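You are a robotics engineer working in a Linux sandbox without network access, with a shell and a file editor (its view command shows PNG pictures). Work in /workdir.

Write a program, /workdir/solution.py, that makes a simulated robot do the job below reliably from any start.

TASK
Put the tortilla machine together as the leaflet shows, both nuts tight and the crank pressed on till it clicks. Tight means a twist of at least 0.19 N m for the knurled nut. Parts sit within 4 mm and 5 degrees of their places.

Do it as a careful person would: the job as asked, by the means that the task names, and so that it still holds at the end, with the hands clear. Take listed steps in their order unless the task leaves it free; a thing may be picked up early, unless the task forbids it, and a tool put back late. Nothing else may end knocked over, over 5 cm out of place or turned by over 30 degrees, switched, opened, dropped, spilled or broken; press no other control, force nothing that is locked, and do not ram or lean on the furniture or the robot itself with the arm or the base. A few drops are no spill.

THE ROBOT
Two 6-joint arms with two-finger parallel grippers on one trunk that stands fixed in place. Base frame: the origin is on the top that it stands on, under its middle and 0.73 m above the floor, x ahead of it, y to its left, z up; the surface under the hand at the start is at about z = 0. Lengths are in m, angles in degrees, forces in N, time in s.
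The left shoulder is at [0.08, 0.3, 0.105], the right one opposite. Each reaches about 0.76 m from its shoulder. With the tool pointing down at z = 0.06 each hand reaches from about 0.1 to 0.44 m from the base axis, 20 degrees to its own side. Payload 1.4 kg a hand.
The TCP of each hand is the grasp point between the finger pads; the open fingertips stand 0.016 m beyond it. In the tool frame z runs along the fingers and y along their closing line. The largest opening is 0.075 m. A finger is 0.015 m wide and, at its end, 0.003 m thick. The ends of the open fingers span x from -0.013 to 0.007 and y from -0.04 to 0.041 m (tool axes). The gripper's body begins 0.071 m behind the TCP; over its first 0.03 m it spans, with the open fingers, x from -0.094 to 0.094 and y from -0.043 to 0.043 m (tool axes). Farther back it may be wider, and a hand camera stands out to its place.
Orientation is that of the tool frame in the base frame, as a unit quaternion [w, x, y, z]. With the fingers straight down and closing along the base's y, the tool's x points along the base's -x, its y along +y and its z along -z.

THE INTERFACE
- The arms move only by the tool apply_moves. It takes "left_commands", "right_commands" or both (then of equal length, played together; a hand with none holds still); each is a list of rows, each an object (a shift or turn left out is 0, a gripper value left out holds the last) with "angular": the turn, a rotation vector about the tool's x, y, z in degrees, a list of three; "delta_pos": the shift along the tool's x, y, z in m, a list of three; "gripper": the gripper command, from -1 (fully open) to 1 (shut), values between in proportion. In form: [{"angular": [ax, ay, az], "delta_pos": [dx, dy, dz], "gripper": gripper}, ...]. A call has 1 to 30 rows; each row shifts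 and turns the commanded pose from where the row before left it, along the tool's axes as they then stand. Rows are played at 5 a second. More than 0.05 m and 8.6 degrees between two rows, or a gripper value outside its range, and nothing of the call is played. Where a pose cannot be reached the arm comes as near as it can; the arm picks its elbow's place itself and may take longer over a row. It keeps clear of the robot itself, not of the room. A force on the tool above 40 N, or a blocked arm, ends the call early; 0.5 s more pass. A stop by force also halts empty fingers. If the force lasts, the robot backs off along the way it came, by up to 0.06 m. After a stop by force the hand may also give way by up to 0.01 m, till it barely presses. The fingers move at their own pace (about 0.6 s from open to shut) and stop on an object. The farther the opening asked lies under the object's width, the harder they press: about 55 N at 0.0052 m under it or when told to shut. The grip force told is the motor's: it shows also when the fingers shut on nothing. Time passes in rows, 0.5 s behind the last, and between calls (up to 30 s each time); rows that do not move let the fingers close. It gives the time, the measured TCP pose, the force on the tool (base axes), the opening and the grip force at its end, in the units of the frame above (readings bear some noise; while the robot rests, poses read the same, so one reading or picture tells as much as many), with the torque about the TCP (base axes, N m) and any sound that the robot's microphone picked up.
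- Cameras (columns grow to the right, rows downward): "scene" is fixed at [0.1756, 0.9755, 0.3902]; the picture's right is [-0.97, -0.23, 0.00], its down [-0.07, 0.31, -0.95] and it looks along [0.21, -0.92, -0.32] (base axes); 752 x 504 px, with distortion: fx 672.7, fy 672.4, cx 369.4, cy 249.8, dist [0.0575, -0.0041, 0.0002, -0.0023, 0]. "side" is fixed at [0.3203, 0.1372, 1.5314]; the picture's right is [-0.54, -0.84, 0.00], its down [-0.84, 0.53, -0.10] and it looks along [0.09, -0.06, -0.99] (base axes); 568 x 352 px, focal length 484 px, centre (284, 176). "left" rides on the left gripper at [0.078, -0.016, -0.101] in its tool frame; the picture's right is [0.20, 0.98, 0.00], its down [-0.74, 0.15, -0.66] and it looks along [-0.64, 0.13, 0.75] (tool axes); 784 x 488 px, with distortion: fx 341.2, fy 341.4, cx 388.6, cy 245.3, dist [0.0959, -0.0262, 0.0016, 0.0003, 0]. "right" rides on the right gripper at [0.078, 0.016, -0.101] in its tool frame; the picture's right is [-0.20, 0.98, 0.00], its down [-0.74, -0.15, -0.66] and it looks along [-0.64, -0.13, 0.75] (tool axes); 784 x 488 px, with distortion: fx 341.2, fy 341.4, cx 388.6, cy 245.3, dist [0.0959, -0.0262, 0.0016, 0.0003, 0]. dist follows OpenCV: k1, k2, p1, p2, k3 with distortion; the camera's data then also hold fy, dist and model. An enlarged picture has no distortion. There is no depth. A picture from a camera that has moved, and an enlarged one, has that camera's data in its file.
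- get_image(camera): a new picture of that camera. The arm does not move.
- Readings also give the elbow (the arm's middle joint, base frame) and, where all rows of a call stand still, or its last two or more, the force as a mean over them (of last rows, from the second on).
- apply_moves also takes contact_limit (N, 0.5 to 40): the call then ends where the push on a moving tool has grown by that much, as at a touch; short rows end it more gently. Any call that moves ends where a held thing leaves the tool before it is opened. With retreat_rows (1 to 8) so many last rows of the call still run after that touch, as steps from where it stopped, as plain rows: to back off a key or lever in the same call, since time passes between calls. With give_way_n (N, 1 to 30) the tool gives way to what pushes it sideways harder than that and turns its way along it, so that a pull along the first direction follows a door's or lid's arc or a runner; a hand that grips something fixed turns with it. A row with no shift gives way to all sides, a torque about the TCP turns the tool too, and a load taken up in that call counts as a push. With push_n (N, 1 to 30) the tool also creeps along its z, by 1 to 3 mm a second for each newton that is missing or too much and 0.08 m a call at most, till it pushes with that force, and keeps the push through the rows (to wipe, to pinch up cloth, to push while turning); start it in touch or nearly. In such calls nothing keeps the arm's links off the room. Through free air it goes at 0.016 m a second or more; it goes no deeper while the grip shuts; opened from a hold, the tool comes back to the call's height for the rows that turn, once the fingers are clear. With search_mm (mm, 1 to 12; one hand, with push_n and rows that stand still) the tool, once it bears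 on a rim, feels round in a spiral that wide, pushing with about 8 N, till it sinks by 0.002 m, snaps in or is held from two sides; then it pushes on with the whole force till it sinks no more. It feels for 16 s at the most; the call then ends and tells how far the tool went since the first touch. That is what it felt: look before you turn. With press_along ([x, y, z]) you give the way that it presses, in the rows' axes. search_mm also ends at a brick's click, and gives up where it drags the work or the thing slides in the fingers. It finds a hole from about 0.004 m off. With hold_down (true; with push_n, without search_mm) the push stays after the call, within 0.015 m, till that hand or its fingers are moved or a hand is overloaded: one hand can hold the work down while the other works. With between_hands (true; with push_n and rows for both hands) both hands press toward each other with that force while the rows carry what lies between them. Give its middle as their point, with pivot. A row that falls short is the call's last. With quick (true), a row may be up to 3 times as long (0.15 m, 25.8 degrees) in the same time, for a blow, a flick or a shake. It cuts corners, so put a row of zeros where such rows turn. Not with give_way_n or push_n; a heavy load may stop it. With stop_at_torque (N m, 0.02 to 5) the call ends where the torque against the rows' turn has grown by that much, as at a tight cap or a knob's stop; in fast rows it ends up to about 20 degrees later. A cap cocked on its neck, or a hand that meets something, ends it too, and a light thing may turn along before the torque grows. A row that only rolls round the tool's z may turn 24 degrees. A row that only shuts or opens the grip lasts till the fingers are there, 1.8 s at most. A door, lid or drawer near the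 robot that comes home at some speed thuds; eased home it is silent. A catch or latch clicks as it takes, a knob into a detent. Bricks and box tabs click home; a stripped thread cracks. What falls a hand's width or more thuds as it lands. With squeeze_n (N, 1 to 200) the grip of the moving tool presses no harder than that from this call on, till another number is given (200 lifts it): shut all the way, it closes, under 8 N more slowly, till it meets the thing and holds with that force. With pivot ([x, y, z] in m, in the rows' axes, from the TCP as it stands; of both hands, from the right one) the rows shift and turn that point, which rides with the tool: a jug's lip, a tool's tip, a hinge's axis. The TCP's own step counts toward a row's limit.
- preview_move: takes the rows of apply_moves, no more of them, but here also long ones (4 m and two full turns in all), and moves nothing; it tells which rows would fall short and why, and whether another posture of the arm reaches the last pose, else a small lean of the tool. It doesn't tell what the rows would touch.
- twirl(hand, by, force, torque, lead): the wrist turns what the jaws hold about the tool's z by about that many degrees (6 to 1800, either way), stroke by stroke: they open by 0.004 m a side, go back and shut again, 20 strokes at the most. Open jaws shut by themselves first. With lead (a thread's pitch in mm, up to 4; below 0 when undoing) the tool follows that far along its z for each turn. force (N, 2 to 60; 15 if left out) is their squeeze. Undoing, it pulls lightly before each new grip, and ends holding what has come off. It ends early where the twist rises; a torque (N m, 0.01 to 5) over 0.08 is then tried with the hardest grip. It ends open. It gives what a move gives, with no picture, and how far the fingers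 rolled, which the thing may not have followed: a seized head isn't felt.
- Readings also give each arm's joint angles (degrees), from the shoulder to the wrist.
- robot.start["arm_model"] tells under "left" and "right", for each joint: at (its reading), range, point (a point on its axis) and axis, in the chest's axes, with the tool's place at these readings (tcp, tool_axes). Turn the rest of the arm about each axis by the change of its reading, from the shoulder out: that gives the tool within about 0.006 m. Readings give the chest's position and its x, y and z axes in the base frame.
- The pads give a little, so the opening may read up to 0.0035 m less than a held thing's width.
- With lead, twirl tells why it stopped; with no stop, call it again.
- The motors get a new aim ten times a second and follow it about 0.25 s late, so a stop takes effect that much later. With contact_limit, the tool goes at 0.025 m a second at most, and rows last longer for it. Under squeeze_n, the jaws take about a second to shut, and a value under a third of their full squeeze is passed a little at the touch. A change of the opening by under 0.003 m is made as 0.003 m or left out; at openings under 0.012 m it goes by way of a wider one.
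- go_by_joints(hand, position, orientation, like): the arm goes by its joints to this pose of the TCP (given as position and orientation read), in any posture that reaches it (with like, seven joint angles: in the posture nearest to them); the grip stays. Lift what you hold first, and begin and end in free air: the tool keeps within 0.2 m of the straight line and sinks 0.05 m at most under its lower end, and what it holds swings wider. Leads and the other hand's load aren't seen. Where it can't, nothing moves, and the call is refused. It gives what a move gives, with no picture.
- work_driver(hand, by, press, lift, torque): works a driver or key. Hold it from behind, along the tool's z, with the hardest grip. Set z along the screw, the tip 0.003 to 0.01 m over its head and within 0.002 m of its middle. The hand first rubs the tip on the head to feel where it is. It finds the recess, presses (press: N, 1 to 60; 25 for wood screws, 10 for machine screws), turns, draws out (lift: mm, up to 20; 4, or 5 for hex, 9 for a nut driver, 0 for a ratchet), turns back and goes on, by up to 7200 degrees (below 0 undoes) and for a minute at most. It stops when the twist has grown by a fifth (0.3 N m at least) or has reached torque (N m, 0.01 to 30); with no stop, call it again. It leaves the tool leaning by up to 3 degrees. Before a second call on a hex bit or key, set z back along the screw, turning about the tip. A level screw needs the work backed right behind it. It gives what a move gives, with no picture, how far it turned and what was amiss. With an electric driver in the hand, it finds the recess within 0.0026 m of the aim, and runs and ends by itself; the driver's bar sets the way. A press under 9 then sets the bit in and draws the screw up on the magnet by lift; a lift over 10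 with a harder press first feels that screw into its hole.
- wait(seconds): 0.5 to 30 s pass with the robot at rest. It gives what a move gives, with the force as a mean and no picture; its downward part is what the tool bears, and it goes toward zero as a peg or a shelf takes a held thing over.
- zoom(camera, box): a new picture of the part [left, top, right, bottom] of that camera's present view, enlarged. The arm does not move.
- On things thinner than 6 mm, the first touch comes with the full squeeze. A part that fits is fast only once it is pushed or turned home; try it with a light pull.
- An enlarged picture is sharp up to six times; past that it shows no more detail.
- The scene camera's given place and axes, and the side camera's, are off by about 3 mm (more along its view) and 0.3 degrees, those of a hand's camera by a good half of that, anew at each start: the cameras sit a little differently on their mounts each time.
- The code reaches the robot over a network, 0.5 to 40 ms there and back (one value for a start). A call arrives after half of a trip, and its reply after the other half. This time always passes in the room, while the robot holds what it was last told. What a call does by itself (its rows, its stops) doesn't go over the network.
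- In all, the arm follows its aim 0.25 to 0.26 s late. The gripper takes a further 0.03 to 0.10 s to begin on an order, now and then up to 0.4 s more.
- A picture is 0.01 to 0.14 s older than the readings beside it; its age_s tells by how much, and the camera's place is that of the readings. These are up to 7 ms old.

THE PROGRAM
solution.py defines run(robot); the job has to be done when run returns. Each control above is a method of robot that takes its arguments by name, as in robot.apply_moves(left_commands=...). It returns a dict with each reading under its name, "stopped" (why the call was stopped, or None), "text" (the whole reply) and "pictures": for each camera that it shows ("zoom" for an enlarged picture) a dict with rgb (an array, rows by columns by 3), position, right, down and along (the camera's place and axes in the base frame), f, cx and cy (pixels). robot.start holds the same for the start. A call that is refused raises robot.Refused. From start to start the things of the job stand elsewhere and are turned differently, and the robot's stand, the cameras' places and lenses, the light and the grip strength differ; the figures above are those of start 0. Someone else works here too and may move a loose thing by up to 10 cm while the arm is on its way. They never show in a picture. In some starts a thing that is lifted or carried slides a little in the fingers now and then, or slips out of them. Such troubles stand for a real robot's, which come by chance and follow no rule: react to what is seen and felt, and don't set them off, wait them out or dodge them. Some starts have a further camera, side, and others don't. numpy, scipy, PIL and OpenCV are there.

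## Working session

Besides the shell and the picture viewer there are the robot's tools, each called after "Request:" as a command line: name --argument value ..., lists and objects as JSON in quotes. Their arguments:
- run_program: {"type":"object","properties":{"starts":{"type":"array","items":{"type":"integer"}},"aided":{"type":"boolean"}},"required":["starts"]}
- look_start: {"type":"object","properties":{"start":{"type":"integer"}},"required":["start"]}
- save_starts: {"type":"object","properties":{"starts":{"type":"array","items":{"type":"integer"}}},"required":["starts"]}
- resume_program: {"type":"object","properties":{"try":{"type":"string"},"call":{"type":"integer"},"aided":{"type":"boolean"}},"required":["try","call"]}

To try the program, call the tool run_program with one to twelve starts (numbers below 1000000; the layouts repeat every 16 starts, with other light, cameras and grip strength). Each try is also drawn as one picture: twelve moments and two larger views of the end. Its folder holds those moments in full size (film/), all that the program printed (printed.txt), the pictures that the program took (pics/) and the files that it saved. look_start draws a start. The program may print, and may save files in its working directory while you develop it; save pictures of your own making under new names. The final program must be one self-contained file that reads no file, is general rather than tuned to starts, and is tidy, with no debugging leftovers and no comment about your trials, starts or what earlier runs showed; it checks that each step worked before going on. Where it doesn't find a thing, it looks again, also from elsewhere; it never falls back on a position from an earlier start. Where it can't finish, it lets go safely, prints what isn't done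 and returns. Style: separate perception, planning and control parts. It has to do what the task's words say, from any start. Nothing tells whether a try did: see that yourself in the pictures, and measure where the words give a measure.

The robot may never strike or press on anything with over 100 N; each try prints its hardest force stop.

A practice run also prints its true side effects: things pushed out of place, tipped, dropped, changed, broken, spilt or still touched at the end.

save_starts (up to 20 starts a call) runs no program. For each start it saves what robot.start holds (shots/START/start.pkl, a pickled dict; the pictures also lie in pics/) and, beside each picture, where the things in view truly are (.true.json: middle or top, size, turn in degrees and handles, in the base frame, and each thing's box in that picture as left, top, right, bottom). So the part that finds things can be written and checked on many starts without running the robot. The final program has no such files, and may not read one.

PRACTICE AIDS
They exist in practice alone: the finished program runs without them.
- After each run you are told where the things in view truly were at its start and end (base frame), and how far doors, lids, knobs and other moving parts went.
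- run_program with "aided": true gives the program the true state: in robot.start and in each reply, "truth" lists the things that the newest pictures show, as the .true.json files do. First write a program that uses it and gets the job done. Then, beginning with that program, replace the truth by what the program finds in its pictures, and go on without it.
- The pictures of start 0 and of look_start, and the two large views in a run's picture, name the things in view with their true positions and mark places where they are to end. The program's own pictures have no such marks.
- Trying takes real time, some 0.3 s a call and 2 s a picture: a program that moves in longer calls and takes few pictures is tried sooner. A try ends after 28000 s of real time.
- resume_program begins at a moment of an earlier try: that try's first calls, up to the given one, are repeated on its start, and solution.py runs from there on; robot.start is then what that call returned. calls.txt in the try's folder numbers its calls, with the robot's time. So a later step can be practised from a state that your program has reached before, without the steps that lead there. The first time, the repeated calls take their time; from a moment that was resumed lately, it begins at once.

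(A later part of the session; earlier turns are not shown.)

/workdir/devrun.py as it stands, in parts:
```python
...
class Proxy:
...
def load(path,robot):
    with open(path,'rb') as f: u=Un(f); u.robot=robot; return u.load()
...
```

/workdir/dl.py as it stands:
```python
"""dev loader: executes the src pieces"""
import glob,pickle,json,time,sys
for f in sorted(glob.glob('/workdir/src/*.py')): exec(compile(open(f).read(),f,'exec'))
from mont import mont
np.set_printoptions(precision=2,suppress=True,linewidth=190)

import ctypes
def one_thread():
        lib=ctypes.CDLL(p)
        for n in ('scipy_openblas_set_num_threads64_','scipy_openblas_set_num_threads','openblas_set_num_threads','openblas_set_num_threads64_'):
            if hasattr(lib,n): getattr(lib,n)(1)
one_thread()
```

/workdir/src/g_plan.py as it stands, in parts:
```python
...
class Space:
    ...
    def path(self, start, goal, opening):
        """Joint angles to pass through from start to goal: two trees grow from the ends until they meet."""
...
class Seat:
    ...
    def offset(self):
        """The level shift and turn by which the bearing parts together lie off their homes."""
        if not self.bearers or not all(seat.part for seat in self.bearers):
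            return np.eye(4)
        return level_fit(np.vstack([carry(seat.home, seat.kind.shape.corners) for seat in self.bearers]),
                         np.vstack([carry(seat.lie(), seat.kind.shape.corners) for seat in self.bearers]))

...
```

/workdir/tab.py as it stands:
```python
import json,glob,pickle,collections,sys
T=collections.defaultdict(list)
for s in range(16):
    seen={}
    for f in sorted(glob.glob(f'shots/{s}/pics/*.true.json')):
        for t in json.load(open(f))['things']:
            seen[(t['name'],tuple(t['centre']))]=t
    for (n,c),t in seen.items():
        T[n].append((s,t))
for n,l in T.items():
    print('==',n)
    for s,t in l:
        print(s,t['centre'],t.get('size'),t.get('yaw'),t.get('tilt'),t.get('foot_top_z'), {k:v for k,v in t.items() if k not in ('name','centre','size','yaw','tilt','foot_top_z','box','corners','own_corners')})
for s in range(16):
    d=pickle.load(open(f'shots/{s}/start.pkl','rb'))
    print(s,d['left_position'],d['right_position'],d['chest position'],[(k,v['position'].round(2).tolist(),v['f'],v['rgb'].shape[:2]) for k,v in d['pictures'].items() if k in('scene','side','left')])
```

```bash
cd /workdir && sed -n 330,620p src/i_job.py
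```

```text
        """Joint angles from which the hand goes down onto the nut, that share of the way along the arc."""
        start = self.poses([self.arc[int(share * (len(self.arc) - 1))]])
        return self.tool.joints_at(leaned(self.tool, start @ shift(z=-22 * MM), start[0, :3, 3], 12)[0])

    def play(self, opening, poses, **options):
        rows = self.hands.rows(self.hand, self.tool.joints_at(poses), quick=True)
        return self.hands.send(self.hand, [self.hands.finger_row(opening), *rows, {}], quick=True, **options)

    def turn(self):
        """Grips the nut and turns it; tells whether it held out against the twist for tight."""
        return self.play(0.0, self.poses(self.arc[1:]), **({"stop_at_torque": self.TIGHT} if self.sense > 0 else {}))

    def swing_back(self, lowest):
        """Lets go of the nut and goes back over it to the start of the arc."""
        reached = np.argmin([gap(self.tool.pose, there)[1] for there in self.poses(self.arc)])
        done = self.arc[reached::-1]
        self.nut.place[2, 3] = max(self.nut.place[2, 3] - self.sense * self.PITCH * np.ptp(done) / 360, lowest)
        self.play(self.opening, np.vstack([self.poses(done[:1], 4 * MM), self.poses(done[::2], 7 * MM),
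                                           *(self.poses(done[-1:], rise * MM) for rise in (7, 3.5, 1))]))
        self.hands.resume_from_reading(self.hand, 0.4)


def misfit(bars, places):
    """How far the hopper's pins would at best be off the holes of the bars, were these at those places."""
    holes = np.array([[-40, 0, 26.7], [40, 0, 26.7]]) * MM
    pins, lies = (np.vstack([carry(place, holes) for place in poses]) for poses in ([bar.home for bar in bars], places))
    return np.linalg.norm((carry(level_fit(pins, lies), pins) - lies)[:, :2], axis=1).max()


def mismatch(kind, place, wanted):
    """How far the farthest corner of a part is from where it is wanted."""
    corners = kind.shape.corners
    return np.linalg.norm(carry(nearest_twin(kind, place, wanted), corners) - carry(wanted, corners), axis=1).max()


# =============================================================================
# Control: the leaflet's steps
# =============================================================================

class Job(Worker):
    """Puts the machine together step by step, and tries a step again when it goes wrong."""

    ASKEW, PIN_PLAY, TRIES = spread(0.5, 1, 0.1, 0.2, 0.05, 2), 0.75 * MM, 6

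    def __init__(self, robot):
        super().__init__(robot)
        self.seats, self.unseen = leaflet(), None

    def spare_part(self, seat):
        """The part, not yet built in, that is easiest to bring to a seat."""
        used = [other.part for other in self.seats]
        if all(thing in used for thing in self.world.all(seat.kind)):
            self.search(self.last_seen)
        things = [thing for thing in self.world.all(seat.kind) if thing not in used]
        if not things:
            raise Trouble(f"no {seat.name} is to be seen")
        things = [thing for thing in things if gap(self.frame.pose @ seat.place, thing.pose)[0] < 30 * MM] or things
        grasps = [choose_grasp(self.world, thing, seat) for thing in things]
        return min(((np.inf if grasp is None else grasp.cost, thing) for grasp, thing in zip(grasps, things)), key=first)

    def sits(self, thing, seat):
        """Whether a part has got into its seat, or on from there toward its home."""
        place = inverse(seat.offset()) @ self.world.between(self.frame, thing)[0]
        if thing.kind is CRANK:
            place = nearest_twin(WHITE, place, seat.place)
        start = pose(seat.way_out * seat.early[1] * (seat.way_out[2] < 1)) @ seat.place
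        off = min(mismatch(thing.kind, place, blend(start, seat.home, share)) for share in np.linspace(0, 1, 30))
        return off < seat.play + 2.5 * MM

    def fit(self, seat):
        cost, thing = self.spare_part(seat)
        if not self.sits(thing, seat):
            if cost > 9 and seat.kind is not GUARD:
                self.bring(thing, lay_by(self.world, thing))
            if not self.bring(thing, seat):
                raise Trouble(f"the {seat.name} cannot be gripped where it lies")
        if not self.sits(thing, seat):
            self.look_again(thing)
        if not self.sits(thing, seat):
            raise Trouble(f"the {seat.name} does not sit right")
        seat.part = thing

    def straighten(self, seat, aside):
        """Sets a bar straight on its wall, that far to the side, by gripping it where it should lie."""
        bar, hands = seat.part, self.hands
        along = (seat.lie() - seat.home)[0, 3]
        there = seat.only(seat.home, shift(along, aside) @ seat.home @ inverse(seat.lie()) @ bar.place, EZ)
        grasp = self.approach(bar, there)
        if grasp is None:
            return
        hands.glide(grasp.hand, there.pose(self.frame, grasp.variant) @ grasp.grip.place, 4 * MM)
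        self.look(grasp.hand, bar)
        hands.settle(grasp.hand, there.pose(self.frame, grasp.variant) @ grasp.grip.place, 0.3 * MM)
        hands.set_fingers(grasp.hand, 0.0)
        self.let_go(grasp.hand, bar, grasp.grip)
        bar.place = there.place @ grasp.variant
        self.world.loosen(bar, self.ASKEW)
        self.look(grasp.hand, bar, 4 * self.ASKEW)

    def screw_down(self, seat, bar):
        """Runs a nut down its stud until it is tight, and looks from two sides how the bar then lies."""
        nut, strokes, resisted = seat.part, Strokes(self.hands, seat.part, 1), 0
        self.go(strokes.hand, strokes.above(), strokes.opening)
        for count in range(30):
            low = (nut.place - seat.home)[2, 3] < 2.2 * MM
            if count % 3 == 0 or low and not resisted:
                self.world.loosen(bar, self.ASKEW / 4)
                self.confirm(strokes.hand, nut, spread(1, 1, 2, 2, 2, 0.1))
                self.world.loosen(nut, spread(0.05, 0.05, 0.6, 0.1, 0.1, 0.01))
            if count == 0:
                self.hands.glide(strokes.hand, strokes.poses(strokes.arc[:1], MM)[0], 5 * MM)
            resisted = resisted + 1 if strokes.turn() and low else 0
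            if resisted == 2:
                break
            strokes.swing_back(seat.home[2, 3])
        else:
            raise Trouble("the nut does not get tight")
        self.let_go(strokes.hand, nut, strokes.grip)
        self.world.loosen(bar, self.ASKEW / 4)
        self.look(strokes.hand, bar, 6 * self.ASKEW)
        for share in (0.5, 1.0):
            self.move(strokes.hand, strokes.above(share))
            self.look(strokes.hand, bar)

    def slacken(self, seat):
        """Undoes a nut by about a turn."""
        strokes = Strokes(self.hands, seat.part, -1)
        self.go(strokes.hand, strokes.above(), strokes.opening)
        self.confirm(strokes.hand, seat.part, spread(1, 1, 2, 2, 2, 0.1))
        self.hands.glide(strokes.hand, strokes.poses(strokes.arc[:1], MM)[0], 5 * MM)
        for _ in range(2):
            strokes.turn()
            strokes.swing_back(seat.home[2, 3])
        self.withdraw(strokes.hand)

    def tighten(self, seat):
        """Tightens a nut, with its bar lying so that the hopper's pins will find their holes."""
        bars = sorted((other for other in self.seats if other.kind is BAR), key=lambda bar: gap(bar.home, seat.home)[0])
        fixed = any(other.done for other in self.seats if other.kind is NUT)
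        for corrections_left in (2, 1, 0):
            self.screw_down(seat, bars[0].part)
            aside = np.clip((bars[fixed].lie() - bars[fixed].home)[1, 3], -0.7 * MM, 0.7 * MM)
            places = [bars[0].lie(), bars[1].lie() if fixed else shift(y=aside) @ bars[1].home]
            if misfit(bars, places) < self.PIN_PLAY / np.sqrt(seat.tries) or not corrections_left:
                return
            self.slacken(seat)
            self.straighten(bars[0], aside * fixed)

    def push(self, seat, point, direction):
        """Pushes a part against the stop at its home, with the shut fingers on a point (mm) of it."""
        thing, hands = seat.part, self.hands
        home = seat.only(seat.home, pose(seat.home[:3, 3], thing.place[:3, :3]), -direction)
        grasp = self.approach(thing, home, pokes(thing.kind, point, direction))
        if grasp is None:
            raise Trouble(f"there is no room to push the {seat.name}")
        hand, tool, way = grasp.hand, self.world.tools[grasp.hand], self.frame.pose[:3, :3] @ direction
        start = thing.pose @ grasp.grip.place
        length = (home.pose(self.frame, grasp.variant) - thing.pose)[:3, 3] @ way
        hands.settle(hand, pose(-4 * MM * way) @ start, MM, 1)
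        for depth in np.linspace(0, length + 3 * MM, 2 + int(abs(length) / (5 * MM))):
            hands.glide(hand, pose(depth * way) @ start, 2.5 * MM, pressing=True)
            if depth - (tool.pose - start)[:3, 3] @ way > 4 * MM:
                break
        hands.relax(hand)
        pushed = pose(direction * ((tool.pose - start)[:3, 3] @ way)) @ thing.place
        self.world.reset(thing, upright(pushed, seat.home[2, 3]), spread(2, 2, 0.2, 0.2, 0.2, 1.5), self.frame)
        hands.glide(hand, pose(-5 * MM * way) @ tool.pose, 4 * MM)
        self.withdraw(hand)
        self.confirm(hand, thing, spread(5, 5, 0.3, 0.3, 0.3, 3))
        if (seat.home - thing.place)[:3, 3] @ direction > 2.2 * MM:
            raise Trouble(f"the {seat.name} is not yet at its stop")

    def step(self, seat):
        if seat.part is None:
            self.fit(seat)
        if seat.kind is NUT:
            self.tighten(seat)
        elif seat.kind is SLIDE:
            self.push(seat, (-61.8, 0, 17), EX)

    def lose(self, thing):
        self.last_seen = thing.pose[:3, 3]
        self.world.forget(thing)
        for seat in self.seats:
            if seat.part is thing:
                seat.part, seat.done = None, False

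    def free_hand(self, seat=None):
        """Gets rid of the part in the hand: at its seat once more, the next time at a lay-by, at last by feel alone."""
        grasp = self.grasp
        thing = grasp and self.world.load(grasp.hand)
        if thing is None:
            return
        if grasp.held_at(self.hands.set_fingers(grasp.hand, 0.0)):
            grasp.failures += 1
            place, put = self.way_to_leave(thing, seat if grasp.failures == 1 else None)
            if grasp.failures <= 2:
                self.leave(thing, place, put)
                return
            self.go(grasp.hand, self.world.tools[grasp.hand].joints_at(self.goal(thing, place, put, place.stops[0])))
            self.lower(thing, place, put, place.stops[0], 0.0)
            self.let_go(grasp.hand, thing, grasp.grip)
        self.hands.bear(grasp.hand)
        if seat and seat.kind is thing.kind and gap(seat.pose(self.frame, grasp.variant), thing.pose)[0] < 40 * MM:
            self.world.reset(thing, seat.offset() @ seat.place @ grasp.variant, World.FLOOR, self.frame)
            self.unseen = thing
        else:
            self.lose(thing)

    def way_to_leave(self, thing, seat):
        """The seat, or else a lay-by, that the part held can be brought to, and how."""
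        put = seat and seat.kind is thing.kind and choose_put(self.world, thing, seat, self.grasp)
        if put:
            return seat, put
        self.shunned.add((self.grasp.hand, self.grasp.grip))
        for stand in (self.sight.stand(thing.kind) if self.grasp.failures <= 2 else None, None):
            place = lay_by(self.world, thing, stand)
            put = choose_put(self.world, thing, place, self.grasp)
            if put is not None:
                return place, put
        raise Trouble(f"there is no place to set the {thing.kind.name} down")

    def attempt(self, seat):
        """Tries one step once, after clearing up what the last try left behind."""
        seat.tries += 1
        try:
            self.free_hand(seat)
            if self.unseen is not None and not (self.unseen.parent is self.frame and self.look_again(self.unseen)):
                self.lose(self.unseen)
            self.unseen = None
            if seat is self.next_seat():
                self.step(seat)
                seat.done = True
        except (Trouble, np.linalg.LinAlgError) as trouble:
            print(f"{seat.name}: {trouble}")
            if isinstance(trouble, Lost) and not isinstance(trouble.thing.parent, Tool):
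                self.unseen = trouble.thing
            elif isinstance(trouble, Jammed) and seat.kind is HOPPER and self.grasp.failures == 1:
                for other in self.seats:
                    other.done &= other.kind is not NUT

    def next_seat(self):
        return next((seat for seat in self.seats if not seat.done), None)

    def assemble(self):
        """Works on the first step that is not done, until all are or one has been tried too often."""
        while self.next_seat() is not None and self.next_seat().tries < self.TRIES:
            self.attempt(self.next_seat())
        return self.next_seat() is None

    def inspect(self):
        """Looks at the machine from both sides and notes the parts that have left their seats."""
        for seat in self.seats:
            self.world.loosen(seat.part, spread(1, 1, 1, 0.5, 0.5, 0.5))
        for hand in HANDS:
            self.outlook(hand, self.frame)
            self.look(hand)
        for seat in self.seats:
            seat.done = self.sits(seat.part, seat)

    def finish(self):
        """Sets down what a hand still holds and takes both hands clear."""
        for action in [self.free_hand] * 3 + [functools.partial(self.move, hand, self.PARK) for hand in HANDS]:
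            try:
                action()
            except Trouble as trouble:
                print(trouble)

    def carry_out(self):
        """Does the whole job; returns the names of the parts that are not in place."""
        try:
            self.survey()
            if self.assemble():
                self.inspect()
        except Trouble as trouble:
            print(trouble)
        self.finish()
        return [seat.name for seat in self.seats if not seat.done]


def run(robot):
    undone = Job(robot).carry_out()
    print("Not done: " + ", ".join(undone) if undone else "The tortilla machine is put together.")
```

```bash
cd /workdir && sed -n 1,110p src/a_geom.py && cat src/c_kin.py && cat t43.py
```

```text
"""Assembles the tortilla machine.

The arms' readings are some millimetres and degrees off, so every grasp and every
fit is steered by the hand cameras: solid models of the parts and of the frame are
matched to the edges in the pictures, and the hand is moved by what is left over.
"""
import contextlib
import functools
import itertools

import cv2
import numpy as np
from scipy.spatial import ConvexHull
from scipy.spatial.transform import Rotation

cv2.setNumThreads(1)

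MM = 0.001
HANDS = ("left", "right")
EX, EY, EZ = np.eye(3)


# =============================================================================
# Geometry: poses and solids
# =============================================================================

def unit(v):
    v = np.asarray(v, float)
    return v / (np.linalg.norm(v, axis=-1, keepdims=True) + 1e-12)


def pose(position=(0, 0, 0), rotation=None):
    out = np.eye(4)
    out[:3, 3] = position
    if rotation is not None:
        out[:3, :3] = rotation
    return out


def shift(x=0.0, y=0.0, z=0.0):
    return pose((x, y, z))


def turn(x=0.0, y=0.0, z=0.0):
    """The pose that turns by a rotation vector given in degrees."""
    return pose(rotation=cv2.Rodrigues(np.radians([x, y, z]))[0])


def inverse(t):
    return pose(-t[:3, :3].T @ t[:3, 3], t[:3, :3].T)


def carry(t, points):
    return np.asarray(points) @ t[:3, :3].T + t[:3, 3]


def from_twist(twist):
    """Pose from three shifts (m) and a rotation vector (rad)."""
    return pose(twist[:3], cv2.Rodrigues(np.array(twist[3:], float))[0])


def to_twist(t):
    return np.r_[t[:3, 3], Rotation.from_matrix(t[:3, :3]).as_rotvec()]


def gap(a, b):
    """Distance (m) and angle (degrees) between two poses."""
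    twist = to_twist(inverse(a) @ b)
    return np.linalg.norm(twist[:3]), np.degrees(np.linalg.norm(twist[3:]))


def blend(a, b, share):
    out = a @ from_twist(np.r_[0, 0, 0, to_twist(inverse(a) @ b)[3:] * share])
    out[:3, 3] = a[:3, 3] + share * (b[:3, 3] - a[:3, 3])
    return out


def heading(t):
    return np.degrees(np.arctan2(t[1, 0], t[0, 0]))


def level_fit(points, targets):
    """The level shift and turn that bring points nearest to their targets."""
    points, targets = points[:, :2], targets[:, :2]
    moments = (points - points.mean(axis=0)).T @ targets
    angle = np.degrees(np.arctan2(moments[0, 1] - moments[1, 0], np.trace(moments)))
    return shift(*targets.mean(axis=0)) @ turn(z=angle) @ shift(*-points.mean(axis=0))


def spread(*sigmas):
    """Covariance of a twist from three lengths (mm) and three angles (degrees)."""
    return np.diag(np.r_[np.array(sigmas[:3]) * MM, np.radians(sigmas[3:])] ** 2)


def adjoint(t):
    """Maps a twist in the axes of t to the same motion in the outer axes."""
    rot, (x, y, z) = t[:3, :3], t[:3, 3]
    out = np.zeros((6, 6))
    out[:3, :3] = out[3:, 3:] = rot
    out[:3, 3:] = np.array([[0, -z, y], [z, 0, -x], [-y, x, 0]]) @ rot
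    return out


class Solid:
    """A convex solid, given by its corners in millimetres."""

    def __init__(self, corners, tone=None, outline=True):
        self.corners = np.asarray(corners, float) * MM
        self.tone = tone
        self.outline = outline


# =============================================================================
# Models: the arms
# =============================================================================

LIMITS = np.array([[-148, 148], [-88, 118], [2, 175], [-88, 88], [2, 178], [-118, 118]], float)
COMPLIANCE = np.array([0.72, 0.72, 0.72, 5.7, 5.7, 5.7])  # degrees per N m
UPPER_ARM, FOREARM, WRIST, TOOL = 0.264, (0.245, 0.06), 0.074, (0.044, 0.0, 0.1663)


def side_of(hand):
    return 1 if hand == "left" else -1


def other_hand(hand):
    return HANDS[hand == HANDS[0]]


def arm_base(hand):
    return np.array([0.06, 0.3 * side_of(hand), 0.105])


def arm_frames(hand, q):
    """Poses of shoulder, elbow, the two wrist joints and the tool at joint angles q (degrees)."""
    side = side_of(hand)
    shoulder = pose(arm_base(hand)) @ turn(z=-side * q[0]) @ shift(0.02) @ turn(y=q[1])
    elbow = shoulder @ shift(z=UPPER_ARM) @ turn(y=q[2] - 90)
    bend = elbow @ shift(FOREARM[0], 0, FOREARM[1]) @ turn(y=q[3])
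    swivel = bend @ shift(WRIST) @ turn(z=side * (q[4] - 90)) @ turn(y=90)
    return shoulder, elbow, bend, swivel, swivel @ turn(z=-side * q[5]) @ shift(*TOOL)


def forward(hand, q):
    return arm_frames(hand, q)[-1]


def joints_for(hand, tools):
    """Joint angles (degrees) for one tool pose or a stack of them; NaN where out of reach."""
    side, axes = side_of(hand), tools[..., :3, :3]
    wrist = tools[..., :3, 3] - axes @ TOOL - arm_base(hand)
    yaw = np.arctan2(wrist[..., 1], wrist[..., 0])
    cos, sin = np.cos(yaw)[..., None], np.sin(yaw)[..., None]
    ahead = cos * axes[..., 0, :] + sin * axes[..., 1, :]
    across, up = cos * axes[..., 1, :] - sin * axes[..., 0, :], axes[..., 2, :]
    dip = np.arctan2(-up[..., 2], ahead[..., 2])
    reach = np.hypot(wrist[..., 0], wrist[..., 1]) - 0.02 - WRIST * np.cos(dip)
    height = wrist[..., 2] + WRIST * np.sin(dip)
    far = np.hypot(reach, height)
    corner = (UPPER_ARM ** 2 + far ** 2 - np.hypot(*FOREARM) ** 2) / (2 * UPPER_ARM * far)
    lean = np.arctan2(reach, height) - np.arccos(np.where(np.abs(corner) < 0.995, corner, np.nan))
    slope = (np.arctan2(UPPER_ARM * np.cos(lean) - height, reach - UPPER_ARM * np.sin(lean))
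             + np.arctan2(FOREARM[1], FOREARM[0]))
    normal = np.sin(dip)[..., None] * ahead + np.cos(dip)[..., None] * up
    roll = np.arctan2(normal[..., 1], -normal[..., 0])
    swing = np.arcsin(np.clip(across[..., 2], -1, 1))
    return np.degrees(np.stack([-side * yaw, lean, slope - lean + np.pi / 2, dip - slope,
                                np.pi / 2 + side * swing, -side * roll], axis=-1))


def slack(q):
    """Degrees left to the nearest joint limit."""
    return np.nan_to_num(np.minimum(q - LIMITS[:, 0], LIMITS[:, 1] - q).min(axis=-1), nan=-99.0)


def joint_twists(hand, q):
    """The tool's twist, in its own axes, for one degree of each joint."""
    back = inverse(forward(hand, q))
    return np.array([to_twist(back @ forward(hand, q + 0.01 * step)) * 100 for step in np.eye(6)]).T


def yielding(hand, q, point, force):
    """How far (degrees) the joints give way to a force, in the base's axes, on a point in the tool's axes."""
    local = forward(hand, q)[:3, :3].T @ force
    return COMPLIANCE * np.degrees(np.r_[local, np.cross(point, local)] @ joint_twists(hand, q))


def bending(q):
    """How the joints' offsets and their sag under the links' weight add to the angles read."""
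    lean, slope, dip = np.moveaxis(np.radians(np.cumsum(q[..., 1:4], axis=-1) - [0, 104, 90]), -1, 0)
    out = np.zeros(q.shape + (11,))
    out[..., :6] = np.eye(6)
    out[..., 1, 6] = np.sin(lean)
    out[..., 1, 7] = out[..., 2, 8] = np.cos(slope)
    out[..., 2, 9] = out[..., 3, 10] = np.cos(dip)
    return out


def read_pose(reading, hand):
    w, x, y, z = reading[hand + "_orientation"]
    return pose(reading[hand + "_position"], Rotation.from_quat([x, y, z, w]).as_matrix())


def camera_pose(picture):
    left, _, right = np.linalg.svd(np.c_[picture["right"], picture["down"], picture["along"]])
    return pose(picture["position"], left @ right)
from devrun import *
class R: start=None; Refused=Exception
for a in sys.argv[1:]:
    run,n=a.split(':'); job=load('runs/%s/st/%s.pkl'%(run,n),Proxy(R)); w=job.world
    seat=job.seats[6]; th=w.all(GUARD)[0]; print(a,mm(th.pose),'holder',[mm(t.pose) for t in w.all(HOLDER)],'frame',mm(job.frame.pose),'rack',w.rack[:2,3])
    grips=grips_of(GUARD); places=np.array([g.place for g in grips])
    for hand,tool in w.tools.items():
        sp=Space(w,hand,without=[th],alone=True)
        q,c=posture_costs(tool,taking_poses(tool,th.pose,places))
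        goals=np.array([seat.pose(job.frame,np.eye(4),h) for h in (0,seat.stops[0])])@places[:,None]
        q2,c2=posture_costs(tool,goals)
        for k,g in enumerate(grips):
            if slack(q[k][0])>-6 and slack(q2[k][0])>-6:
                print(' ',hand[0],mm(g.place),slack(q[k]).round(),slack(q2[k]).round(),'room',[round(sp.room(x,g.width+.014)*1e3,1) for x in q[k]],leaving_cost(sp,seat,g,goals[k,0]))
```

```bash
cd /workdir && cat src/e_world.py && cat devrun.py sol_full.py lg.sh
```

```text
# =============================================================================
# Perception: where arms, cameras and things are believed to be
# =============================================================================

class Body:
    """Something with an uncertain place in its parent's axes (no parent: the base frame)."""

    def __init__(self, cells, place, parent=None, kind=None):
        self.cells, self.place, self.parent, self.kind = cells, place, parent, kind

    @property
    def pose(self):
        return self.place if self.parent is None else self.parent.pose @ self.place

    def rates(self, size):
        """The body's twist for a change of each of the filter's values."""
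        out = np.zeros((6, size)) if self.parent is None else adjoint(inverse(self.place)) @ self.parent.rates(size)
        out[:, self.cells] += np.eye(6)
        return out

    def correct(self, change):
        self.place = self.place @ from_twist(change[self.cells])


class Tool(Body):
    """A hand: its reading, bent by the joints' offsets and sag, shifted, and a small rest that drifts."""

    REST, PLAY = spread(1.2, 1.2, 1.2, 0.3, 0.3, 0.3), spread(0.3, 0.3, 0.3, 0.08, 0.08, 0.08)
    BEND, OFFSET = np.diag([1.0, 1.0, 1.0, 9.0, 9.0, 9.0] + [0.5] * 5), np.eye(3) * (15 * MM) ** 2

    def __init__(self, hand, extend, reading):
        super().__init__(extend(self.REST), np.eye(4))
        self.hand, self.opening = hand, reading[hand + "_opening"]
        self.bend, self.bend_cells = np.zeros(11), extend(self.BEND)
        self.offset, self.offset_cells = np.zeros(3), extend(self.OFFSET)
        self.q = joints_for(hand, read_pose(reading, hand))

    @property
    def pose(self):
        return self.pose_at(self.q)

    def true_joints(self, q):
        return q + bending(q) @ self.bend

    def pose_at(self, q):
        return pose(self.offset) @ forward(self.hand, self.true_joints(q)) @ self.place

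    def joints_at(self, tools):
        """The joint readings at which the tool truly has that pose, or those poses."""
        true = joints_for(self.hand, pose(-self.offset) @ tools @ inverse(self.place))
        return true - bending(true - bending(true) @ self.bend) @ self.bend

    def rates(self, size):
        out = super().rates(size)
        out[:, self.bend_cells] = joint_twists(self.hand, self.true_joints(self.q)) @ bending(self.q)
        out[:3, self.offset_cells] = self.pose[:3, :3].T
        return out

    def correct(self, change):
        super().correct(change)
        self.bend, self.offset = self.bend + change[self.bend_cells], self.offset + change[self.offset_cells]


class World:
    """A Kalman filter over both arms, their cameras and all things found."""

    FLOOR = spread(0.15, 0.15, 0.15, 0.12, 0.12, 0.12)

    def __init__(self, start):
        self.cov, self.bodies, self.things, self.rack = np.zeros((0, 0)), [], [], None
        self.tools, self.cameras, self.told_mounts = {}, {}, {}
        for hand in HANDS:
            tool = Tool(hand, self.extend, start)
            mount = inverse(read_pose(start, hand)) @ camera_pose(start["pictures"][hand])
            self.tools[hand], self.told_mounts[hand] = tool, mount
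            self.cameras[hand] = Body(self.extend(spread(1.5, 1.5, 2, 0.2, 0.2, 0.2)), mount, tool)
            self.bodies += [tool, self.cameras[hand]]
            self.learn(None, tool, Match(tool.pose, np.linalg.inv(spread(4, 4, 4, 30, 30, 30))))

    def extend(self, cov):
        old = len(self.cov)
        self.cov = np.pad(self.cov, (0, len(cov)))
        self.cov[old:, old:] = cov
        return slice(old, len(self.cov))

    def add(self, kind, place, cov, parent=None):
        thing = Body(self.extend(cov), place, parent, kind)
        self.bodies.append(thing)
        self.things.append(thing)
        return thing

    def forget(self, thing):
        self.things = [other for other in self.things if thing not in (other, other.parent)]

    def all(self, kind):
        return [thing for thing in self.things if thing.kind is kind]

    def load(self, hand):
        return next((thing for thing in self.things if thing.parent is self.tools[hand]), None)

    def follow(self, hand, read):
        """Takes over a tool's pose as read; what was learnt of the hand's rest fades as it moves."""
        tool, q = self.tools[hand], joints_for(hand, read)
        if np.isnan(q).any():
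            return
        travel = np.linalg.norm(q - tool.q)
        kept = np.exp(-(travel / 45) ** 1.5)
        tool.q, tool.place = q, from_twist(to_twist(tool.place) * kept)
        self.cov[tool.cells] *= kept
        self.cov[:, tool.cells] *= kept
        self.loosen(tool, (1 - kept ** 2) * Tool.REST + min(travel / 0.5, 1) ** 2 * Tool.PLAY)

    def follow_reply(self, reply):
        for hand, tool in self.tools.items():
            self.follow(hand, read_pose(reply, hand))
            tool.opening = reply[hand + "_opening"]

    def follow_picture(self, hand, picture):
        self.follow(hand, camera_pose(picture) @ inverse(self.told_mounts[hand]))

    def loosen(self, body, cov):
        self.cov[body.cells, body.cells] += cov

    def reset(self, thing, place, cov, parent=None):
        thing.place, thing.parent = place, parent
        self.cov[thing.cells] = 0
        self.cov[:, thing.cells] = 0
        self.loosen(thing, cov)

    def attach(self, thing, parent):
        """Lets the thing go with another parent from where it is now."""
        place, rates = self.between(parent, thing)
        change = np.eye(len(self.cov))
        change[thing.cells] = rates
        thing.place, thing.parent, self.cov = place, parent, change @ self.cov @ change.T

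    def between(self, outer, inner):
        """The pose of one body in the axes of another, and its rates."""
        if outer is None:
            return inner.pose, inner.rates(len(self.cov))
        place = inverse(outer.pose) @ inner.pose
        return place, inner.rates(len(self.cov)) - adjoint(inverse(place)) @ outer.rates(len(self.cov))

    def doubt(self, outer, inner):
        rates = self.between(outer, inner)[1]
        return rates @ self.cov @ rates.T

    def surprise(self, outer, inner, found):
        """How many standard deviations a match lies from what was expected."""
        off = to_twist(inverse(self.between(outer, inner)[0]) @ found.place)
        weight = self._terms(outer, inner, found)[1]
        return np.sqrt(abs(off @ np.linalg.solve(np.eye(6) + weight @ self.doubt(outer, inner), weight @ off)))

    def learn(self, outer, inner, found):
        """Takes in a measured pose of one body in the axes of another."""
        total = np.zeros(len(self.cov))
        for _ in range(3):
            rates, weight, pull = self._terms(outer, inner, found)
            gain = self.cov @ rates.T @ np.linalg.inv(np.eye(6) + weight @ rates @ self.cov @ rates.T)
            change = gain @ (pull + weight @ rates @ total) - total
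            total += change
            for body in self.bodies:
                body.correct(change)
        self.cov = self.cov - gain @ weight @ rates @ self.cov
        self.cov = (self.cov + self.cov.T) / 2

    def _terms(self, outer, inner, found):
        place, rates = self.between(outer, inner)
        soften = np.linalg.inv(np.eye(6) + found.knowledge @ (self.FLOOR if inner.kind is None else inner.kind.floor))
        off = to_twist(inverse(place) @ found.place)
        return rates, soften @ found.knowledge, soften @ (found.knowledge @ off + found.pull)
"""dev harness: logging, overlays, checkpoints"""
import os,io,traceback
from devtools import *
import dl
KINDS={('K',n):k for n,k in vars(dl).items() if isinstance(k,Kind)}
class Pk(pickle.Pickler):
    def persistent_id(s,o):
        if isinstance(o,Kind): return [n for n,k in KINDS.items() if k is o][0] if o in KINDS.values() else ('S',o.name)
        if isinstance(o,Proxy): return ('R','')
class Un(pickle.Unpickler):
    def persistent_load(s,p):
        p=tuple(p)
        return s.robot if p[0]=='R' else KINDS[p] if p[0]=='K' else [k for k in STORED.values() if k.name==p[1]][0]
class Proxy:
    def __init__(s,r): s.r=r; s.n=0; s.start=r.start; s.Refused=r.Refused; s.t=0; s.truth=None
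    def __getattr__(s,name):
        f=getattr(s.r,name)
        def g(**k):
            s.n+=1; rep=f(**k); s.t=rep.get('t',s.t)
            if name=='apply_moves':
                with open('moves.pkl','ab') as fh: pickle.dump((s.n,k,{a:b for a,b in rep.items() if a not in('pictures','truth')},[t.kind.name for t in CUR['job'].world.things if isinstance(t.parent,Tool)]),fh)
            if rep.get('truth') and name in('get_image',): s.truth=rep['truth']
            if any(w in rep.get('text','').lower() for w in('click','sound','thud','crack','hear')): log('SOUND',[l for l in rep['text'].split('\n') if any(w in l.lower() for w in('click','sound','thud','crack','hear'))])
            if s.t>CUR.get('limit',3000): raise SystemError('time limit')
            if rep.get('stopped'): log('STOP',name,rep['stopped'])
            for key in rep:
                if key not in SEEN and not key.startswith(('left_','right_','left j','right j')): log('KEY',key,rep[key])
            return rep
        return g
CUR={}; SEEN={'stops so far','taken','t','pictures','text','stopped','truth','chest position','chest axes'}
def log(*a):
    r=CUR.get('r'); line='[%d %.0fs] '%(r.n,r.t) if r else ''
    with open('log.txt','a') as f: print(line+' '.join(map(str,a)),file=f)
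def mm(T): t=to_twist(T); return '(%.1f %.1f %.1f|%.1f %.1f %.1f)'%(*t[:3]*1e3,*np.degrees(t[3:]))
def sig(C): d=np.sqrt(np.diag(C)); return 's(%.1f %.1f %.1f|%.1f %.1f %.1f)'%(*d[:3]*1e3,*np.degrees(d[3:]))
def wrap(cls,name,before=None,after=None):
    f=getattr(cls,name)
    def g(s,*a,**k):
        if before: before(s,*a,**k)
        out=f(s,*a,**k)
        if after: after(s,out,*a,**k)
        return out
    setattr(cls,name,g)
def after_track_all(s,out,hand,view,sought=None,slack=None):
    if 'r' not in CUR: return
    r=CUR['r']
    if r.n!=CUR.get('lastpic'):
        CUR['lastpic']=r.n; os.makedirs('ov',exist_ok=True); cv2.imwrite('ov/%04d.jpg'%r.n,world_overlay(s.world,hand,view),[1,88])
    if sought is not None:
        w=s.world; fr=w.all(FRAME)[0]
        log(' look',hand[0],sought.kind.name,'merit %.2f'%out.merit,'' if out.taken else 'NOT TAKEN','moved',mm(inverse(CUR['before'])@w.between(fr,sought)[0]),'at',mm(w.between(fr,sought)[0]),sig(w.doubt(fr,sought)),CUR.get('fm',''))
def before_track_all(s,hand,view,sought=None,slack=None):
    CUR['fm']=-1
    if sought is not None: CUR['before']=s.world.between(s.world.all(FRAME)[0],sought)[0]
def after_track(s,out,hand,view,thing,slack=None,loose=None):
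    CUR['last']=out
def after_anchor(s,out,*a): CUR['fm']='-' if out is None else '%s %.2f/%.0f'%(out.kind.name[:4],CUR['last'].merit,CUR['last'].length)
wrap(Sight,'anchor',None,after_anchor)
wrap(Sight,'track_all',before_track_all,after_track_all); wrap(Sight,'track',None,after_track)
wrap(Hands,'set_fingers',None,lambda s,out,hand,o,**k:log(' fingers',hand[0],'%.1f -> %.1f'%(o*1e3,out*1e3),'F',s.reply[hand+'_gripper_force']))
def force(s,hand): return np.round(s.hands.reply.get(hand+'_contact_force'),0)
wrap(Worker,'lower',None,lambda s,out,thing,seat,grasp,a,b:log(' lower %.1f->%.1f: %.1f'%(a*1e3,b*1e3,out*1e3),force(s,grasp.hand)))
wrap(Worker,'wiggle',None,lambda s,out,thing,seat,grasp,h:log(' wiggle',out))
def after_approach(s,g,thing,seat,grips=None):
    if g is None: log('approach: no grasp'); return
    log('approach',seat.name,g.hand,'c%.1f rel%.1f w%.1f'%(g.cost,g.release*1e3,g.grip.width*1e3),mm(g.grip.place))
wrap(Worker,'approach',None,after_approach)
wrap(Job,'attempt',None,lambda s,out,seat:(log('DONE' if seat.done else 'FAILED',seat.name,mm(seat.part.place) if seat.part else ''),save(s,seat.name)))
wrap(Worker,'search',lambda s,near,*a:log('search',np.round(near*1e3),[k.name for k in s.sight.missing()]),lambda s,out,near,*a:log('searched; missing',[k.name for k in s.sight.missing()]))
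wrap(Worker,'press',None,lambda s,out,thing,seat,grasp:log(' pressed',mm(s.world.between(s.frame,thing)[0])))
wrap(Job,'screw_down',None,lambda s,out,seat,bar,**k:log('screwed',[mm(b.lie()) for b in s.seats[2:4]]))
_mf=dl.misfit
def _misfit(*a):
    out=_mf(*a); log(' misfit %.2f'%(out*1e3)); return out
dl.misfit=_misfit
wrap(Worker,'look_again',lambda s,t:log('look again',t.kind.name))
wrap(Job,'slacken',None,lambda s,out,seat:log('slackened'))
wrap(Job,'inspect',None,lambda s,out:[log(' final',seat.name,seat.done,mm(inverse(seat.home)@seat.lie())) for seat in s.seats])
def after_survey(job,out):
    s=int(os.getcwd().split('start')[-1].split('_')[0])%16
    fy=[t for t in truth_list(s) if 'frame' in t['name']][0]['centre'][1]; log('survey',compare(job.world,truth_list(s)),'rack',None if job.world.rack is None else ((job.world.rack[:2,3]-[0.819,fy-0.365])*1e3).round()); save(job,'survey')
wrap(Worker,'survey',None,after_survey)
wrap(Job,'straighten',lambda s,seat,aside:log('straighten from',mm(seat.lie()),'to %.1f'%(aside*1e3)),lambda s,out,seat,aside:log('straightened',mm(seat.lie())))
wrap(Worker,'post_lookout',None,lambda s,out,hand,thing:log(' lookout',out,np.round(s.world.tools[hand].q)))
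def after_send(s,out,hand,rows,**k):
    if k.get('quick'): log(' stroke',len(rows),s.reply[hand+'_contact_force'],s.reply[hand+'_wrist_torque'],'%.1f'%(s.reply[hand+'_opening']*1e3),'lag',mm(inverse(forward(hand,s.wish[hand]))@forward(hand,s.world.tools[hand].q)))
wrap(Hands,'send',None,after_send)
import builtins
dl.print=lambda *a:(log('PRINT',*a),builtins.print(*a))
def save(job,tag):
    r=CUR['r']; os.makedirs('st',exist_ok=True); rep=job.hands.reply; job.hands.reply={k:v for k,v in rep.items() if k!='pictures'}
    with open('st/%d.pkl'%r.n,'wb') as f: Pk(f).dump(job)
    import resource; log('== checkpoint',tag,'cpu %.0f'%time.process_time(),'mem %.0f'%(resource.getrusage(0).ru_maxrss/1e3))
def load(path,robot):
    with open(path,'rb') as f: u=Un(f); u.robot=robot; return u.load()
def begin(robot,resume=None):
    r=Proxy(robot); CUR['r']=r
    if resume:
        job=load('/workdir/runs/%s/st/%d.pkl'%resume,r); r.n=resume[1]
        fresh=leaflet()
        for a,b in zip(fresh,job.seats): a.part=b.part; a.done=b.done; a.tries=getattr(b,'tries',0)
        job.seats=fresh; job.unseen=getattr(job,'unseen',None)
    else: job=Job(r)
    CUR['job']=job; return job
def guarded(f):
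    def run(robot):
        try: f(robot)
        except Exception: log(traceback.format_exc())
    return run
def true(*names):
    log('   TRUE',[(t['name'].split()[-1],np.round(np.array(t['centre'])*1e3).astype(int).tolist(),t.get('yaw'),t.get('tilt')) for t in CUR['r'].truth or [] if any(n in t['name'] for n in names)])
import sys; sys.path.insert(0,'/workdir')
from devrun import *
@guarded
def run(robot):
    job=begin(robot); CUR['limit']=1900
    log('UNDONE',job.carry_out())
#!/bin/bash
# lg.sh run from to
grep -v "stops so far\|KEY taken" runs/$1/log.txt | awk -F'[][ ]' -v a=$2 -v b=$3 '$2>=a && $2<=b' | sed 's/ merit / m/; s/ moved / mv/; s/ frame / f/; s/ s([^)]*)//' | cut -c1-${4:-170}
```

```bash
cd /workdir && python t43.py 027_start63:345 027_start46:525 && cat t14.py && python tab.py 2>/dev/null | grep -i guard | head -40
```

```text
027_start63:345 (466.5 293.2 8.6|2.1 1.6 90.8) holder ['(465.6 355.6 8.9|0.6 0.1 90.2)'] frame (322.6 -17.3 0.0|0.0 0.3 0.1) rack [ 0.81 -0.37]
  l (-39.4 -4.0 100.3|0.0 160.0 0.0) [-1. -6.  8.  7.] [30. 18.] room [12.0, 12.0, 12.0, 12.0] (np.float64(1.294092536759321), np.float64(0.012))
  l (-38.8 -4.0 100.9|0.0 170.0 0.0) [2. 4. 5. 6.] [22. 10.] room [12.0, 12.0, 12.0, 12.0] (np.float64(1.2723502847877597), np.float64(0.012))
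  l (-38.0 -4.0 101.3|0.0 180.0 0.0) [4. 4. 7. 5.] [14.  2.] room [12.0, 12.0, 12.0, 12.0] (np.float64(1.2092425879878244), np.float64(0.012))
  l (-37.2 -4.0 101.6|-0.0 -170.0 -0.0) [6. 4. 8. 6.] [ 5. -7.] room [12.0, 12.0, 12.0, 12.0] (inf, 0.0)
  l (-40.8 -4.0 104.1|0.0 160.0 0.0) [-3. -7.  7.  6.] [29. 17.] room [12.0, 12.0, 12.0, 12.0] (np.float64(1.0776414597731172), np.float64(0.012))
  l (-39.4 -4.0 104.8|0.0 170.0 0.0) [1. 5. 4. 5.] [21.  9.] room [12.0, 12.0, 12.0, 12.0] (np.float64(0.9371325459786386), np.float64(0.012))
  l (-38.0 -4.0 105.3|0.0 180.0 0.0) [3. 3. 6. 4.] [13.  1.] room [12.0, 12.0, 12.0, 12.0] (np.float64(0.9357466372043723), np.float64(0.012))
  l (-36.5 -4.0 105.5|-0.0 -170.0 -0.0) [5. 5. 7. 5.] [ 4. -8.] room [12.0, 12.0, 12.0, 12.0] (inf, 0.0)
027_start46:525 (457.5 292.0 9.4|0.6 0.3 90.9) holder ['(457.1 292.0 9.3|0.6 0.3 90.9)'] frame (321.0 -65.1 0.0|0.0 0.3 0.6) rack [ 0.81 -0.42]
  l (-39.4 -4.0 100.3|0.0 160.0 0.0) [-4. -9.  6.  5.] [24. 12.] room [12.0, 12.0, 12.0, 12.0] (np.float64(2.8620905533096024), np.float64(0.0135))
  l (-38.8 -4.0 100.9|0.0 170.0 0.0) [-0.  4. 10.  5.] [15.  3.] room [12.0, 12.0, 12.0, 12.0] (np.float64(2.75289325794766), np.float64(0.0135))
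  l (-38.0 -4.0 101.3|0.0 180.0 0.0) [2. 4. 5. 3.] [ 6. -7.] room [12.0, 12.0, 12.0, 12.0] (inf, 0.0)
  l (-37.2 -4.0 101.6|-0.0 -170.0 -0.0) [4. 4. 7. 5.] [ -3. -18.] room [12.0, 12.0, 12.0, 12.0] (inf, 0.0)
  l (-40.8 -4.0 104.1|0.0 160.0 0.0) [ -5. -10.   5.   4.] [23. 11.] room [12.0, 12.0, 12.0, 12.0] (np.float64(1.954275366666307), np.float64(0.018))
  l (-39.4 -4.0 104.8|0.0 170.0 0.0) [-1. -6.  9.  4.] [14.  2.] room [12.0, 12.0, 12.0, 12.0] (np.float64(1.6826705534794542), np.float64(0.018))
  l (-38.0 -4.0 105.3|0.0 180.0 0.0) [1. 3. 5. 6.] [ 5. -8.] room [12.0, 12.0, 12.0, 12.0] (inf, 0.0)
  l (-36.5 -4.0 105.5|-0.0 -170.0 -0.0) [3. 5. 6. 4.] [ -4. -19.] room [12.0, 12.0, 12.0, 12.0] (inf, 0.0)
from devtools import *
def truth_world(s):
    st=pickle.load(open(f'shots/{s}/start.pkl','rb')); w=World(st)
    for t in truth_list(s):
        k,T=truth_pose(t)
        if k is None: continue
        if k is BAR and t.get('tilt',0)>3: T=shift(z=0.004)@T
        if k is NUT and t.get('tilt',0)>3: T=pose(t['centre'])@turn(x=57)@pose(-k.shape.centre)
        th=w.add(k,T,World.FLOOR)
        if k in STANDS: w.add(STANDS[k],T,World.FLOOR)
    w.rack=shift(0.819,w.all(FRAME)[0].pose[1,3]+0.0125-0.365)
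    for h in HANDS: w.tools[h].q=np.array([-30,-8,92,83,90,0.])
    return w
def report(w,th,seat,g,t0,paths=False):
    frame=w.all(FRAME)[0]; t1=time.time()
    tool=w.tools[g.hand]; P=th.pose@g.grip.place; Q=seat.pose(frame,g.variant)@g.grip.place; sp=Space(w,g.hand,without=[th])
    qa,qb=tool.joints_at(P),tool.joints_at(Q)
    info='room %.1f %.1f over %.0f'%(sp.room(qa,g.grip.width+.014)*1e3,sp.room(tool.joints_at(pose(seat.way_out*g.release)@Q),g.grip.width+.004)*1e3,sp.overreach(qa)*1e3)
    n=''
    if paths:
        L=taking_poses(tool,th.pose,g.grip.place[None])[0,3]
        th.parent,th.place=tool,inverse(g.grip.place)
        try: n=len(Space(w,g.hand,th).path(tool.joints_at(L),tool.joints_at(pose(seat.way_out*seat.stops[0])@Q),g.grip.width))
        except Trouble: n='NOPATH'
    th.parent,th.place=None,seat.pose(frame,g.variant,g.release if seat.kind in (SLIDE,CRANK) else 0)
    print('  %-12s %s c%.1f rel%.1f w%.0f at'%(seat.name,g.hand[0],g.cost,g.release*1e3,g.grip.width*1e3),(g.grip.place[:3,3]*1e3).round().astype(int),'z',P[:3,2].round(1),Q[:3,2].round(1),'sl %d %d'%(slack(qa),slack(qb)),info,n,'%.0fs'%(t1-t0))
if __name__=='__main__':
  only=[a for a in sys.argv[1:] if not a.isdigit()]
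  for s in [int(a) for a in sys.argv[1:] if a.isdigit()]:
    w=truth_world(s); frame=w.all(FRAME)[0]; used=[]; print('start',s)
    for seat in leaflet():
        t0=time.time(); ths=[t for t in w.all(seat.kind) if t not in used]
        if only and not any(o in seat.name for o in only): ths[0].place=seat.pose(frame,np.eye(4)); used.append(ths[0]); continue
        g,th=min([(choose_grasp(w,t,seat),t) for t in ths],key=lambda e:e[0].cost if e[0] else 99); used.append(th)
        if (g is None or g.cost>8) and seat.kind is not GUARD:
            lb=lay_by(w,th); g1=choose_grasp(w,th,lb)
            if g1: print('   direct',g and round(g.cost,1),'via',(lb.pose(frame,g1.variant)[:2,3]*1e3).round(),round(heading(lb.pose(frame,g1.variant)))); report(w,th,lb,g1,t0); g=choose_grasp(w,th,seat)
        if g is None: print('  ',seat.name,'NONE'); th.place=seat.pose(frame,np.eye(4)); continue
        report(w,th,seat,g,t0,True)
        if seat.kind in (SLIDE,):
            t0=time.time()
            if seat.kind is SLIDE: s2=Seat('push',SLIDE,at(-3.3,0,11.8),(30,),way_out=-EX); pk=pokes(SLIDE,(-61.8,0,17),EX)
            else: s2=Seat('press',CRANK,at(SLOT_X,-79,AXLE_Z),(10,),way_out=-EY,variants=[(turn(y=90),0)]); pk=pokes(CRANK,(0,-26,0),EY,28); th.place=s2.pose(frame,turn(y=90),0.01)
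            g=choose_grasp(w,th,s2,pk)
            if g is None: print('   push NONE',len(pk))
            else: report(w,th,s2,g,t0)
== gear guard
```

```bash
cd /workdir && cat > t44.py <<'EOF'
# guard (or other part) graspability with real arm offsets transplanted into all layouts
from devrun import *
from t14 import truth_world
import glob
class R: start=None; Refused=Exception
arms=[]
for d in sorted(glob.glob('runs/02[4567]_start*')):
    fs=sorted(glob.glob(d+'/st/*.pkl'),key=lambda f:int(os.path.basename(f)[:-4]))
    if not fs: continue
    try: w=load(fs[-1],Proxy(R)).world
    except Exception as e: print(d,e); continue
    arms.append((d,{h:(t.bend.copy(),t.offset.copy()) for h,t in w.tools.items()}))
pickle.dump(arms,open('arms.pkl','wb'))
for d,a in arms: print(d,*[(h[0],a[h][0][:6].round(1).tolist(),(a[h][1]*1e3).round().tolist()) for h in HANDS])
st=pickle.load(open('shots/0/start.pkl','rb')); print([j['range'] for j in st['arm_model']['left']['joints']] if 'joints' in st['arm_model']['left'] else st['arm_model']['left'])
EOF
python t44.py; nproc
```

```text
runs/024_start1 ('l', [0.3, -0.3, -0.3, 0.7, 1.4, 0.1], [0.0, -2.0, 2.0]) ('r', [0.6, -0.0, -1.0, -1.9, 1.2, -2.4], [-12.0, -0.0, -1.0])
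runs/024_start10 ('l', [0.3, -0.4, 0.2, 2.6, -0.3, -1.1], [10.0, 5.0, -0.0]) ('r', [-0.1, -0.1, -0.9, 2.9, 0.9, 1.9], [3.0, 2.0, -3.0])
runs/024_start15 ('l', [1.1, -0.4, -0.5, 0.8, 2.0, -4.9], [7.0, 1.0, 3.0]) ('r', [-0.7, -0.4, 0.1, -2.5, -0.0, 1.1], [-9.0, 5.0, 6.0])
runs/024_start5 ('l', [1.8, -0.2, -0.4, -2.4, 0.6, -3.8], [-3.0, 5.0, 3.0]) ('r', [-1.2, 0.2, -0.9, -0.3, 0.1, -1.6], [-11.0, 5.0, 1.0])
runs/024_start7 ('l', [1.6, -0.3, -0.9, -0.6, 0.0, 5.1], [4.0, 15.0, -1.0]) ('r', [-1.0, -0.1, 0.3, 0.8, 1.1, -4.8], [-2.0, 13.0, 3.0])
runs/025_start16 ('l', [0.6, -0.2, -0.0, -1.4, -2.0, 1.2], [-2.0, 10.0, 5.0]) ('r', [-1.2, 0.0, -0.6, 0.2, -1.4, 2.4], [-11.0, 2.0, 1.0])
runs/025_start18 ('l', [0.4, -0.3, -0.3, -2.9, -0.5, -0.3], [-13.0, -2.0, 3.0]) ('r', [-0.1, -0.1, -0.5, 1.0, 0.8, 1.1], [-3.0, -5.0, -1.0])
runs/025_start22 ('l', [-0.0, 0.2, -0.5, 4.6, 0.9, -4.7], [20.0, -3.0, 2.0]) ('r', [0.1, -0.4, -0.1, -0.9, 2.2, 1.8], [-6.0, 5.0, 0.0])
runs/025_start25 ('l', [0.4, 0.1, 0.2, 4.3, 0.8, 2.0], [18.0, 1.0, -1.0]) ('r', [0.2, 0.2, -0.7, 3.3, 0.5, 2.6], [7.0, -1.0, -3.0])
runs/025_start29 ('l', [-0.4, -0.1, -0.0, 4.1, -0.4, -1.1], [11.0, -1.0, 0.0]) ('r', [1.0, -0.2, -0.6, 1.0, 1.6, -0.6], [2.0, -2.0, -2.0])
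runs/026_start32 ('l', [-0.7, -0.2, -0.2, -1.3, -2.1, 1.2], [-4.0, 3.0, 5.0]) ('r', [-0.2, 0.5, -0.8, 0.7, -1.5, 2.6], [-1.0, -5.0, 0.0])
runs/026_start35 ('l', [-0.5, -0.2, -0.7, 0.4, -2.8, -0.5], [-1.0, 7.0, 2.0]) ('r', [0.2, 0.1, -0.6, 0.5, 0.5, -0.6], [-2.0, 0.0, 2.0])
runs/026_start36 ('l', [0.6, -0.2, -0.8, 1.4, 1.6, -0.5], [12.0, -0.0, 0.0]) ('r', [-0.2, -0.3, -0.1, 3.8, -0.6, 0.1], [21.0, 2.0, -2.0])
runs/026_start43 ('l', [0.3, -0.0, -0.4, 2.8, 1.2, -2.4], [12.0, -2.0, 0.0]) ('r', [0.6, 0.3, -0.3, -1.4, 1.8, -0.3], [-8.0, 1.0, 2.0])
runs/026_start46 ('l', [0.6, -0.4, -0.1, -3.2, 2.2, 1.1], [-15.0, -0.0, 4.0]) ('r', [-0.4, 0.3, 0.0, 4.7, -1.0, -1.1], [17.0, 1.0, -2.0])
runs/027_start46 ('l', [-0.3, -0.0, 0.2, -3.1, 2.4, 0.8], [-21.0, -4.0, 6.0]) ('r', [-0.0, 0.3, -0.3, 5.1, -1.1, -1.6], [17.0, 1.0, -3.0])
runs/027_start49 ('l', [0.1, -0.1, 0.4, 0.6, 1.6, 0.5], [2.0, -3.0, 2.0]) ('r', [0.6, 0.4, -0.6, -2.0, 1.1, -2.9], [-9.0, -0.0, 1.0])
runs/027_start53 ('l', [0.7, -0.2, -0.3, -2.6, 0.6, -3.5], [-10.0, 3.0, 5.0]) ('r', [-0.2, 0.2, -0.7, 0.0, 0.2, -1.9], [-6.0, 4.0, 1.0])
runs/027_start55 ('l', [0.1, -0.2, -0.3, -1.2, -0.3, 4.1], [-9.0, 5.0, 2.0]) ('r', [0.5, 0.1, -0.9, 2.0, 1.8, -4.2], [1.0, 4.0, 0.0])
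runs/027_start58 ('l', [0.5, -0.3, 0.1, 2.5, -0.2, -0.7], [11.0, 5.0, 0.0]) ('r', [0.0, 0.1, -0.3, 2.5, 1.0, 1.7], [4.0, 3.0, -0.0])
runs/027_start63 ('l', [0.6, -0.3, -0.1, 1.2, 2.3, -3.8], [3.0, -5.0, 1.0]) ('r', [0.1, 0.0, -0.4, -1.2, 0.2, 0.4], [-9.0, -0.0, 1.0])
{'at': [0.34, 25.76, 0.0, 76.45, 79.33, 89.65, 0.34], 'range': [[-148.0, 173.0], [-88.0, 118.0], [0.0, 0.0], [2.0, 175.0], [-88.0, 88.0], [2.0, 178.0], [-118.0, 118.0]], 'point': [[0.06, 0.3, -0.0409], [0.08, 0.2999, 0.0], [0.08, 0.2999, 0.0], [0.1947, 0.2992, 0.2378], [0.4469, 0.2976, 0.2446], [0.4844, 0.2974, 0.1696], [0.4439, 0.2975, 0.1354]], 'axis': [[0.0, 0.0, -1.0], [0.006, 1.0, 0.0], [0.0, 0.0, 0.0], [0.006, 1.0, 0.0], [0.006, 1.0, 0.0], [0.9996, -0.006, -0.0268], [0.0269, 0.0059, 0.9996]], 'slides': [False, False, False, False, False, False, False], 'tcp': [0.3964, 0.2967, 0.0056], 'tool_axes': [[-0.9996, 0.0001, 0.0269], [0.0, 1.0, -0.0059], [-0.0269, -0.0059, -0.9996]]}
2
```

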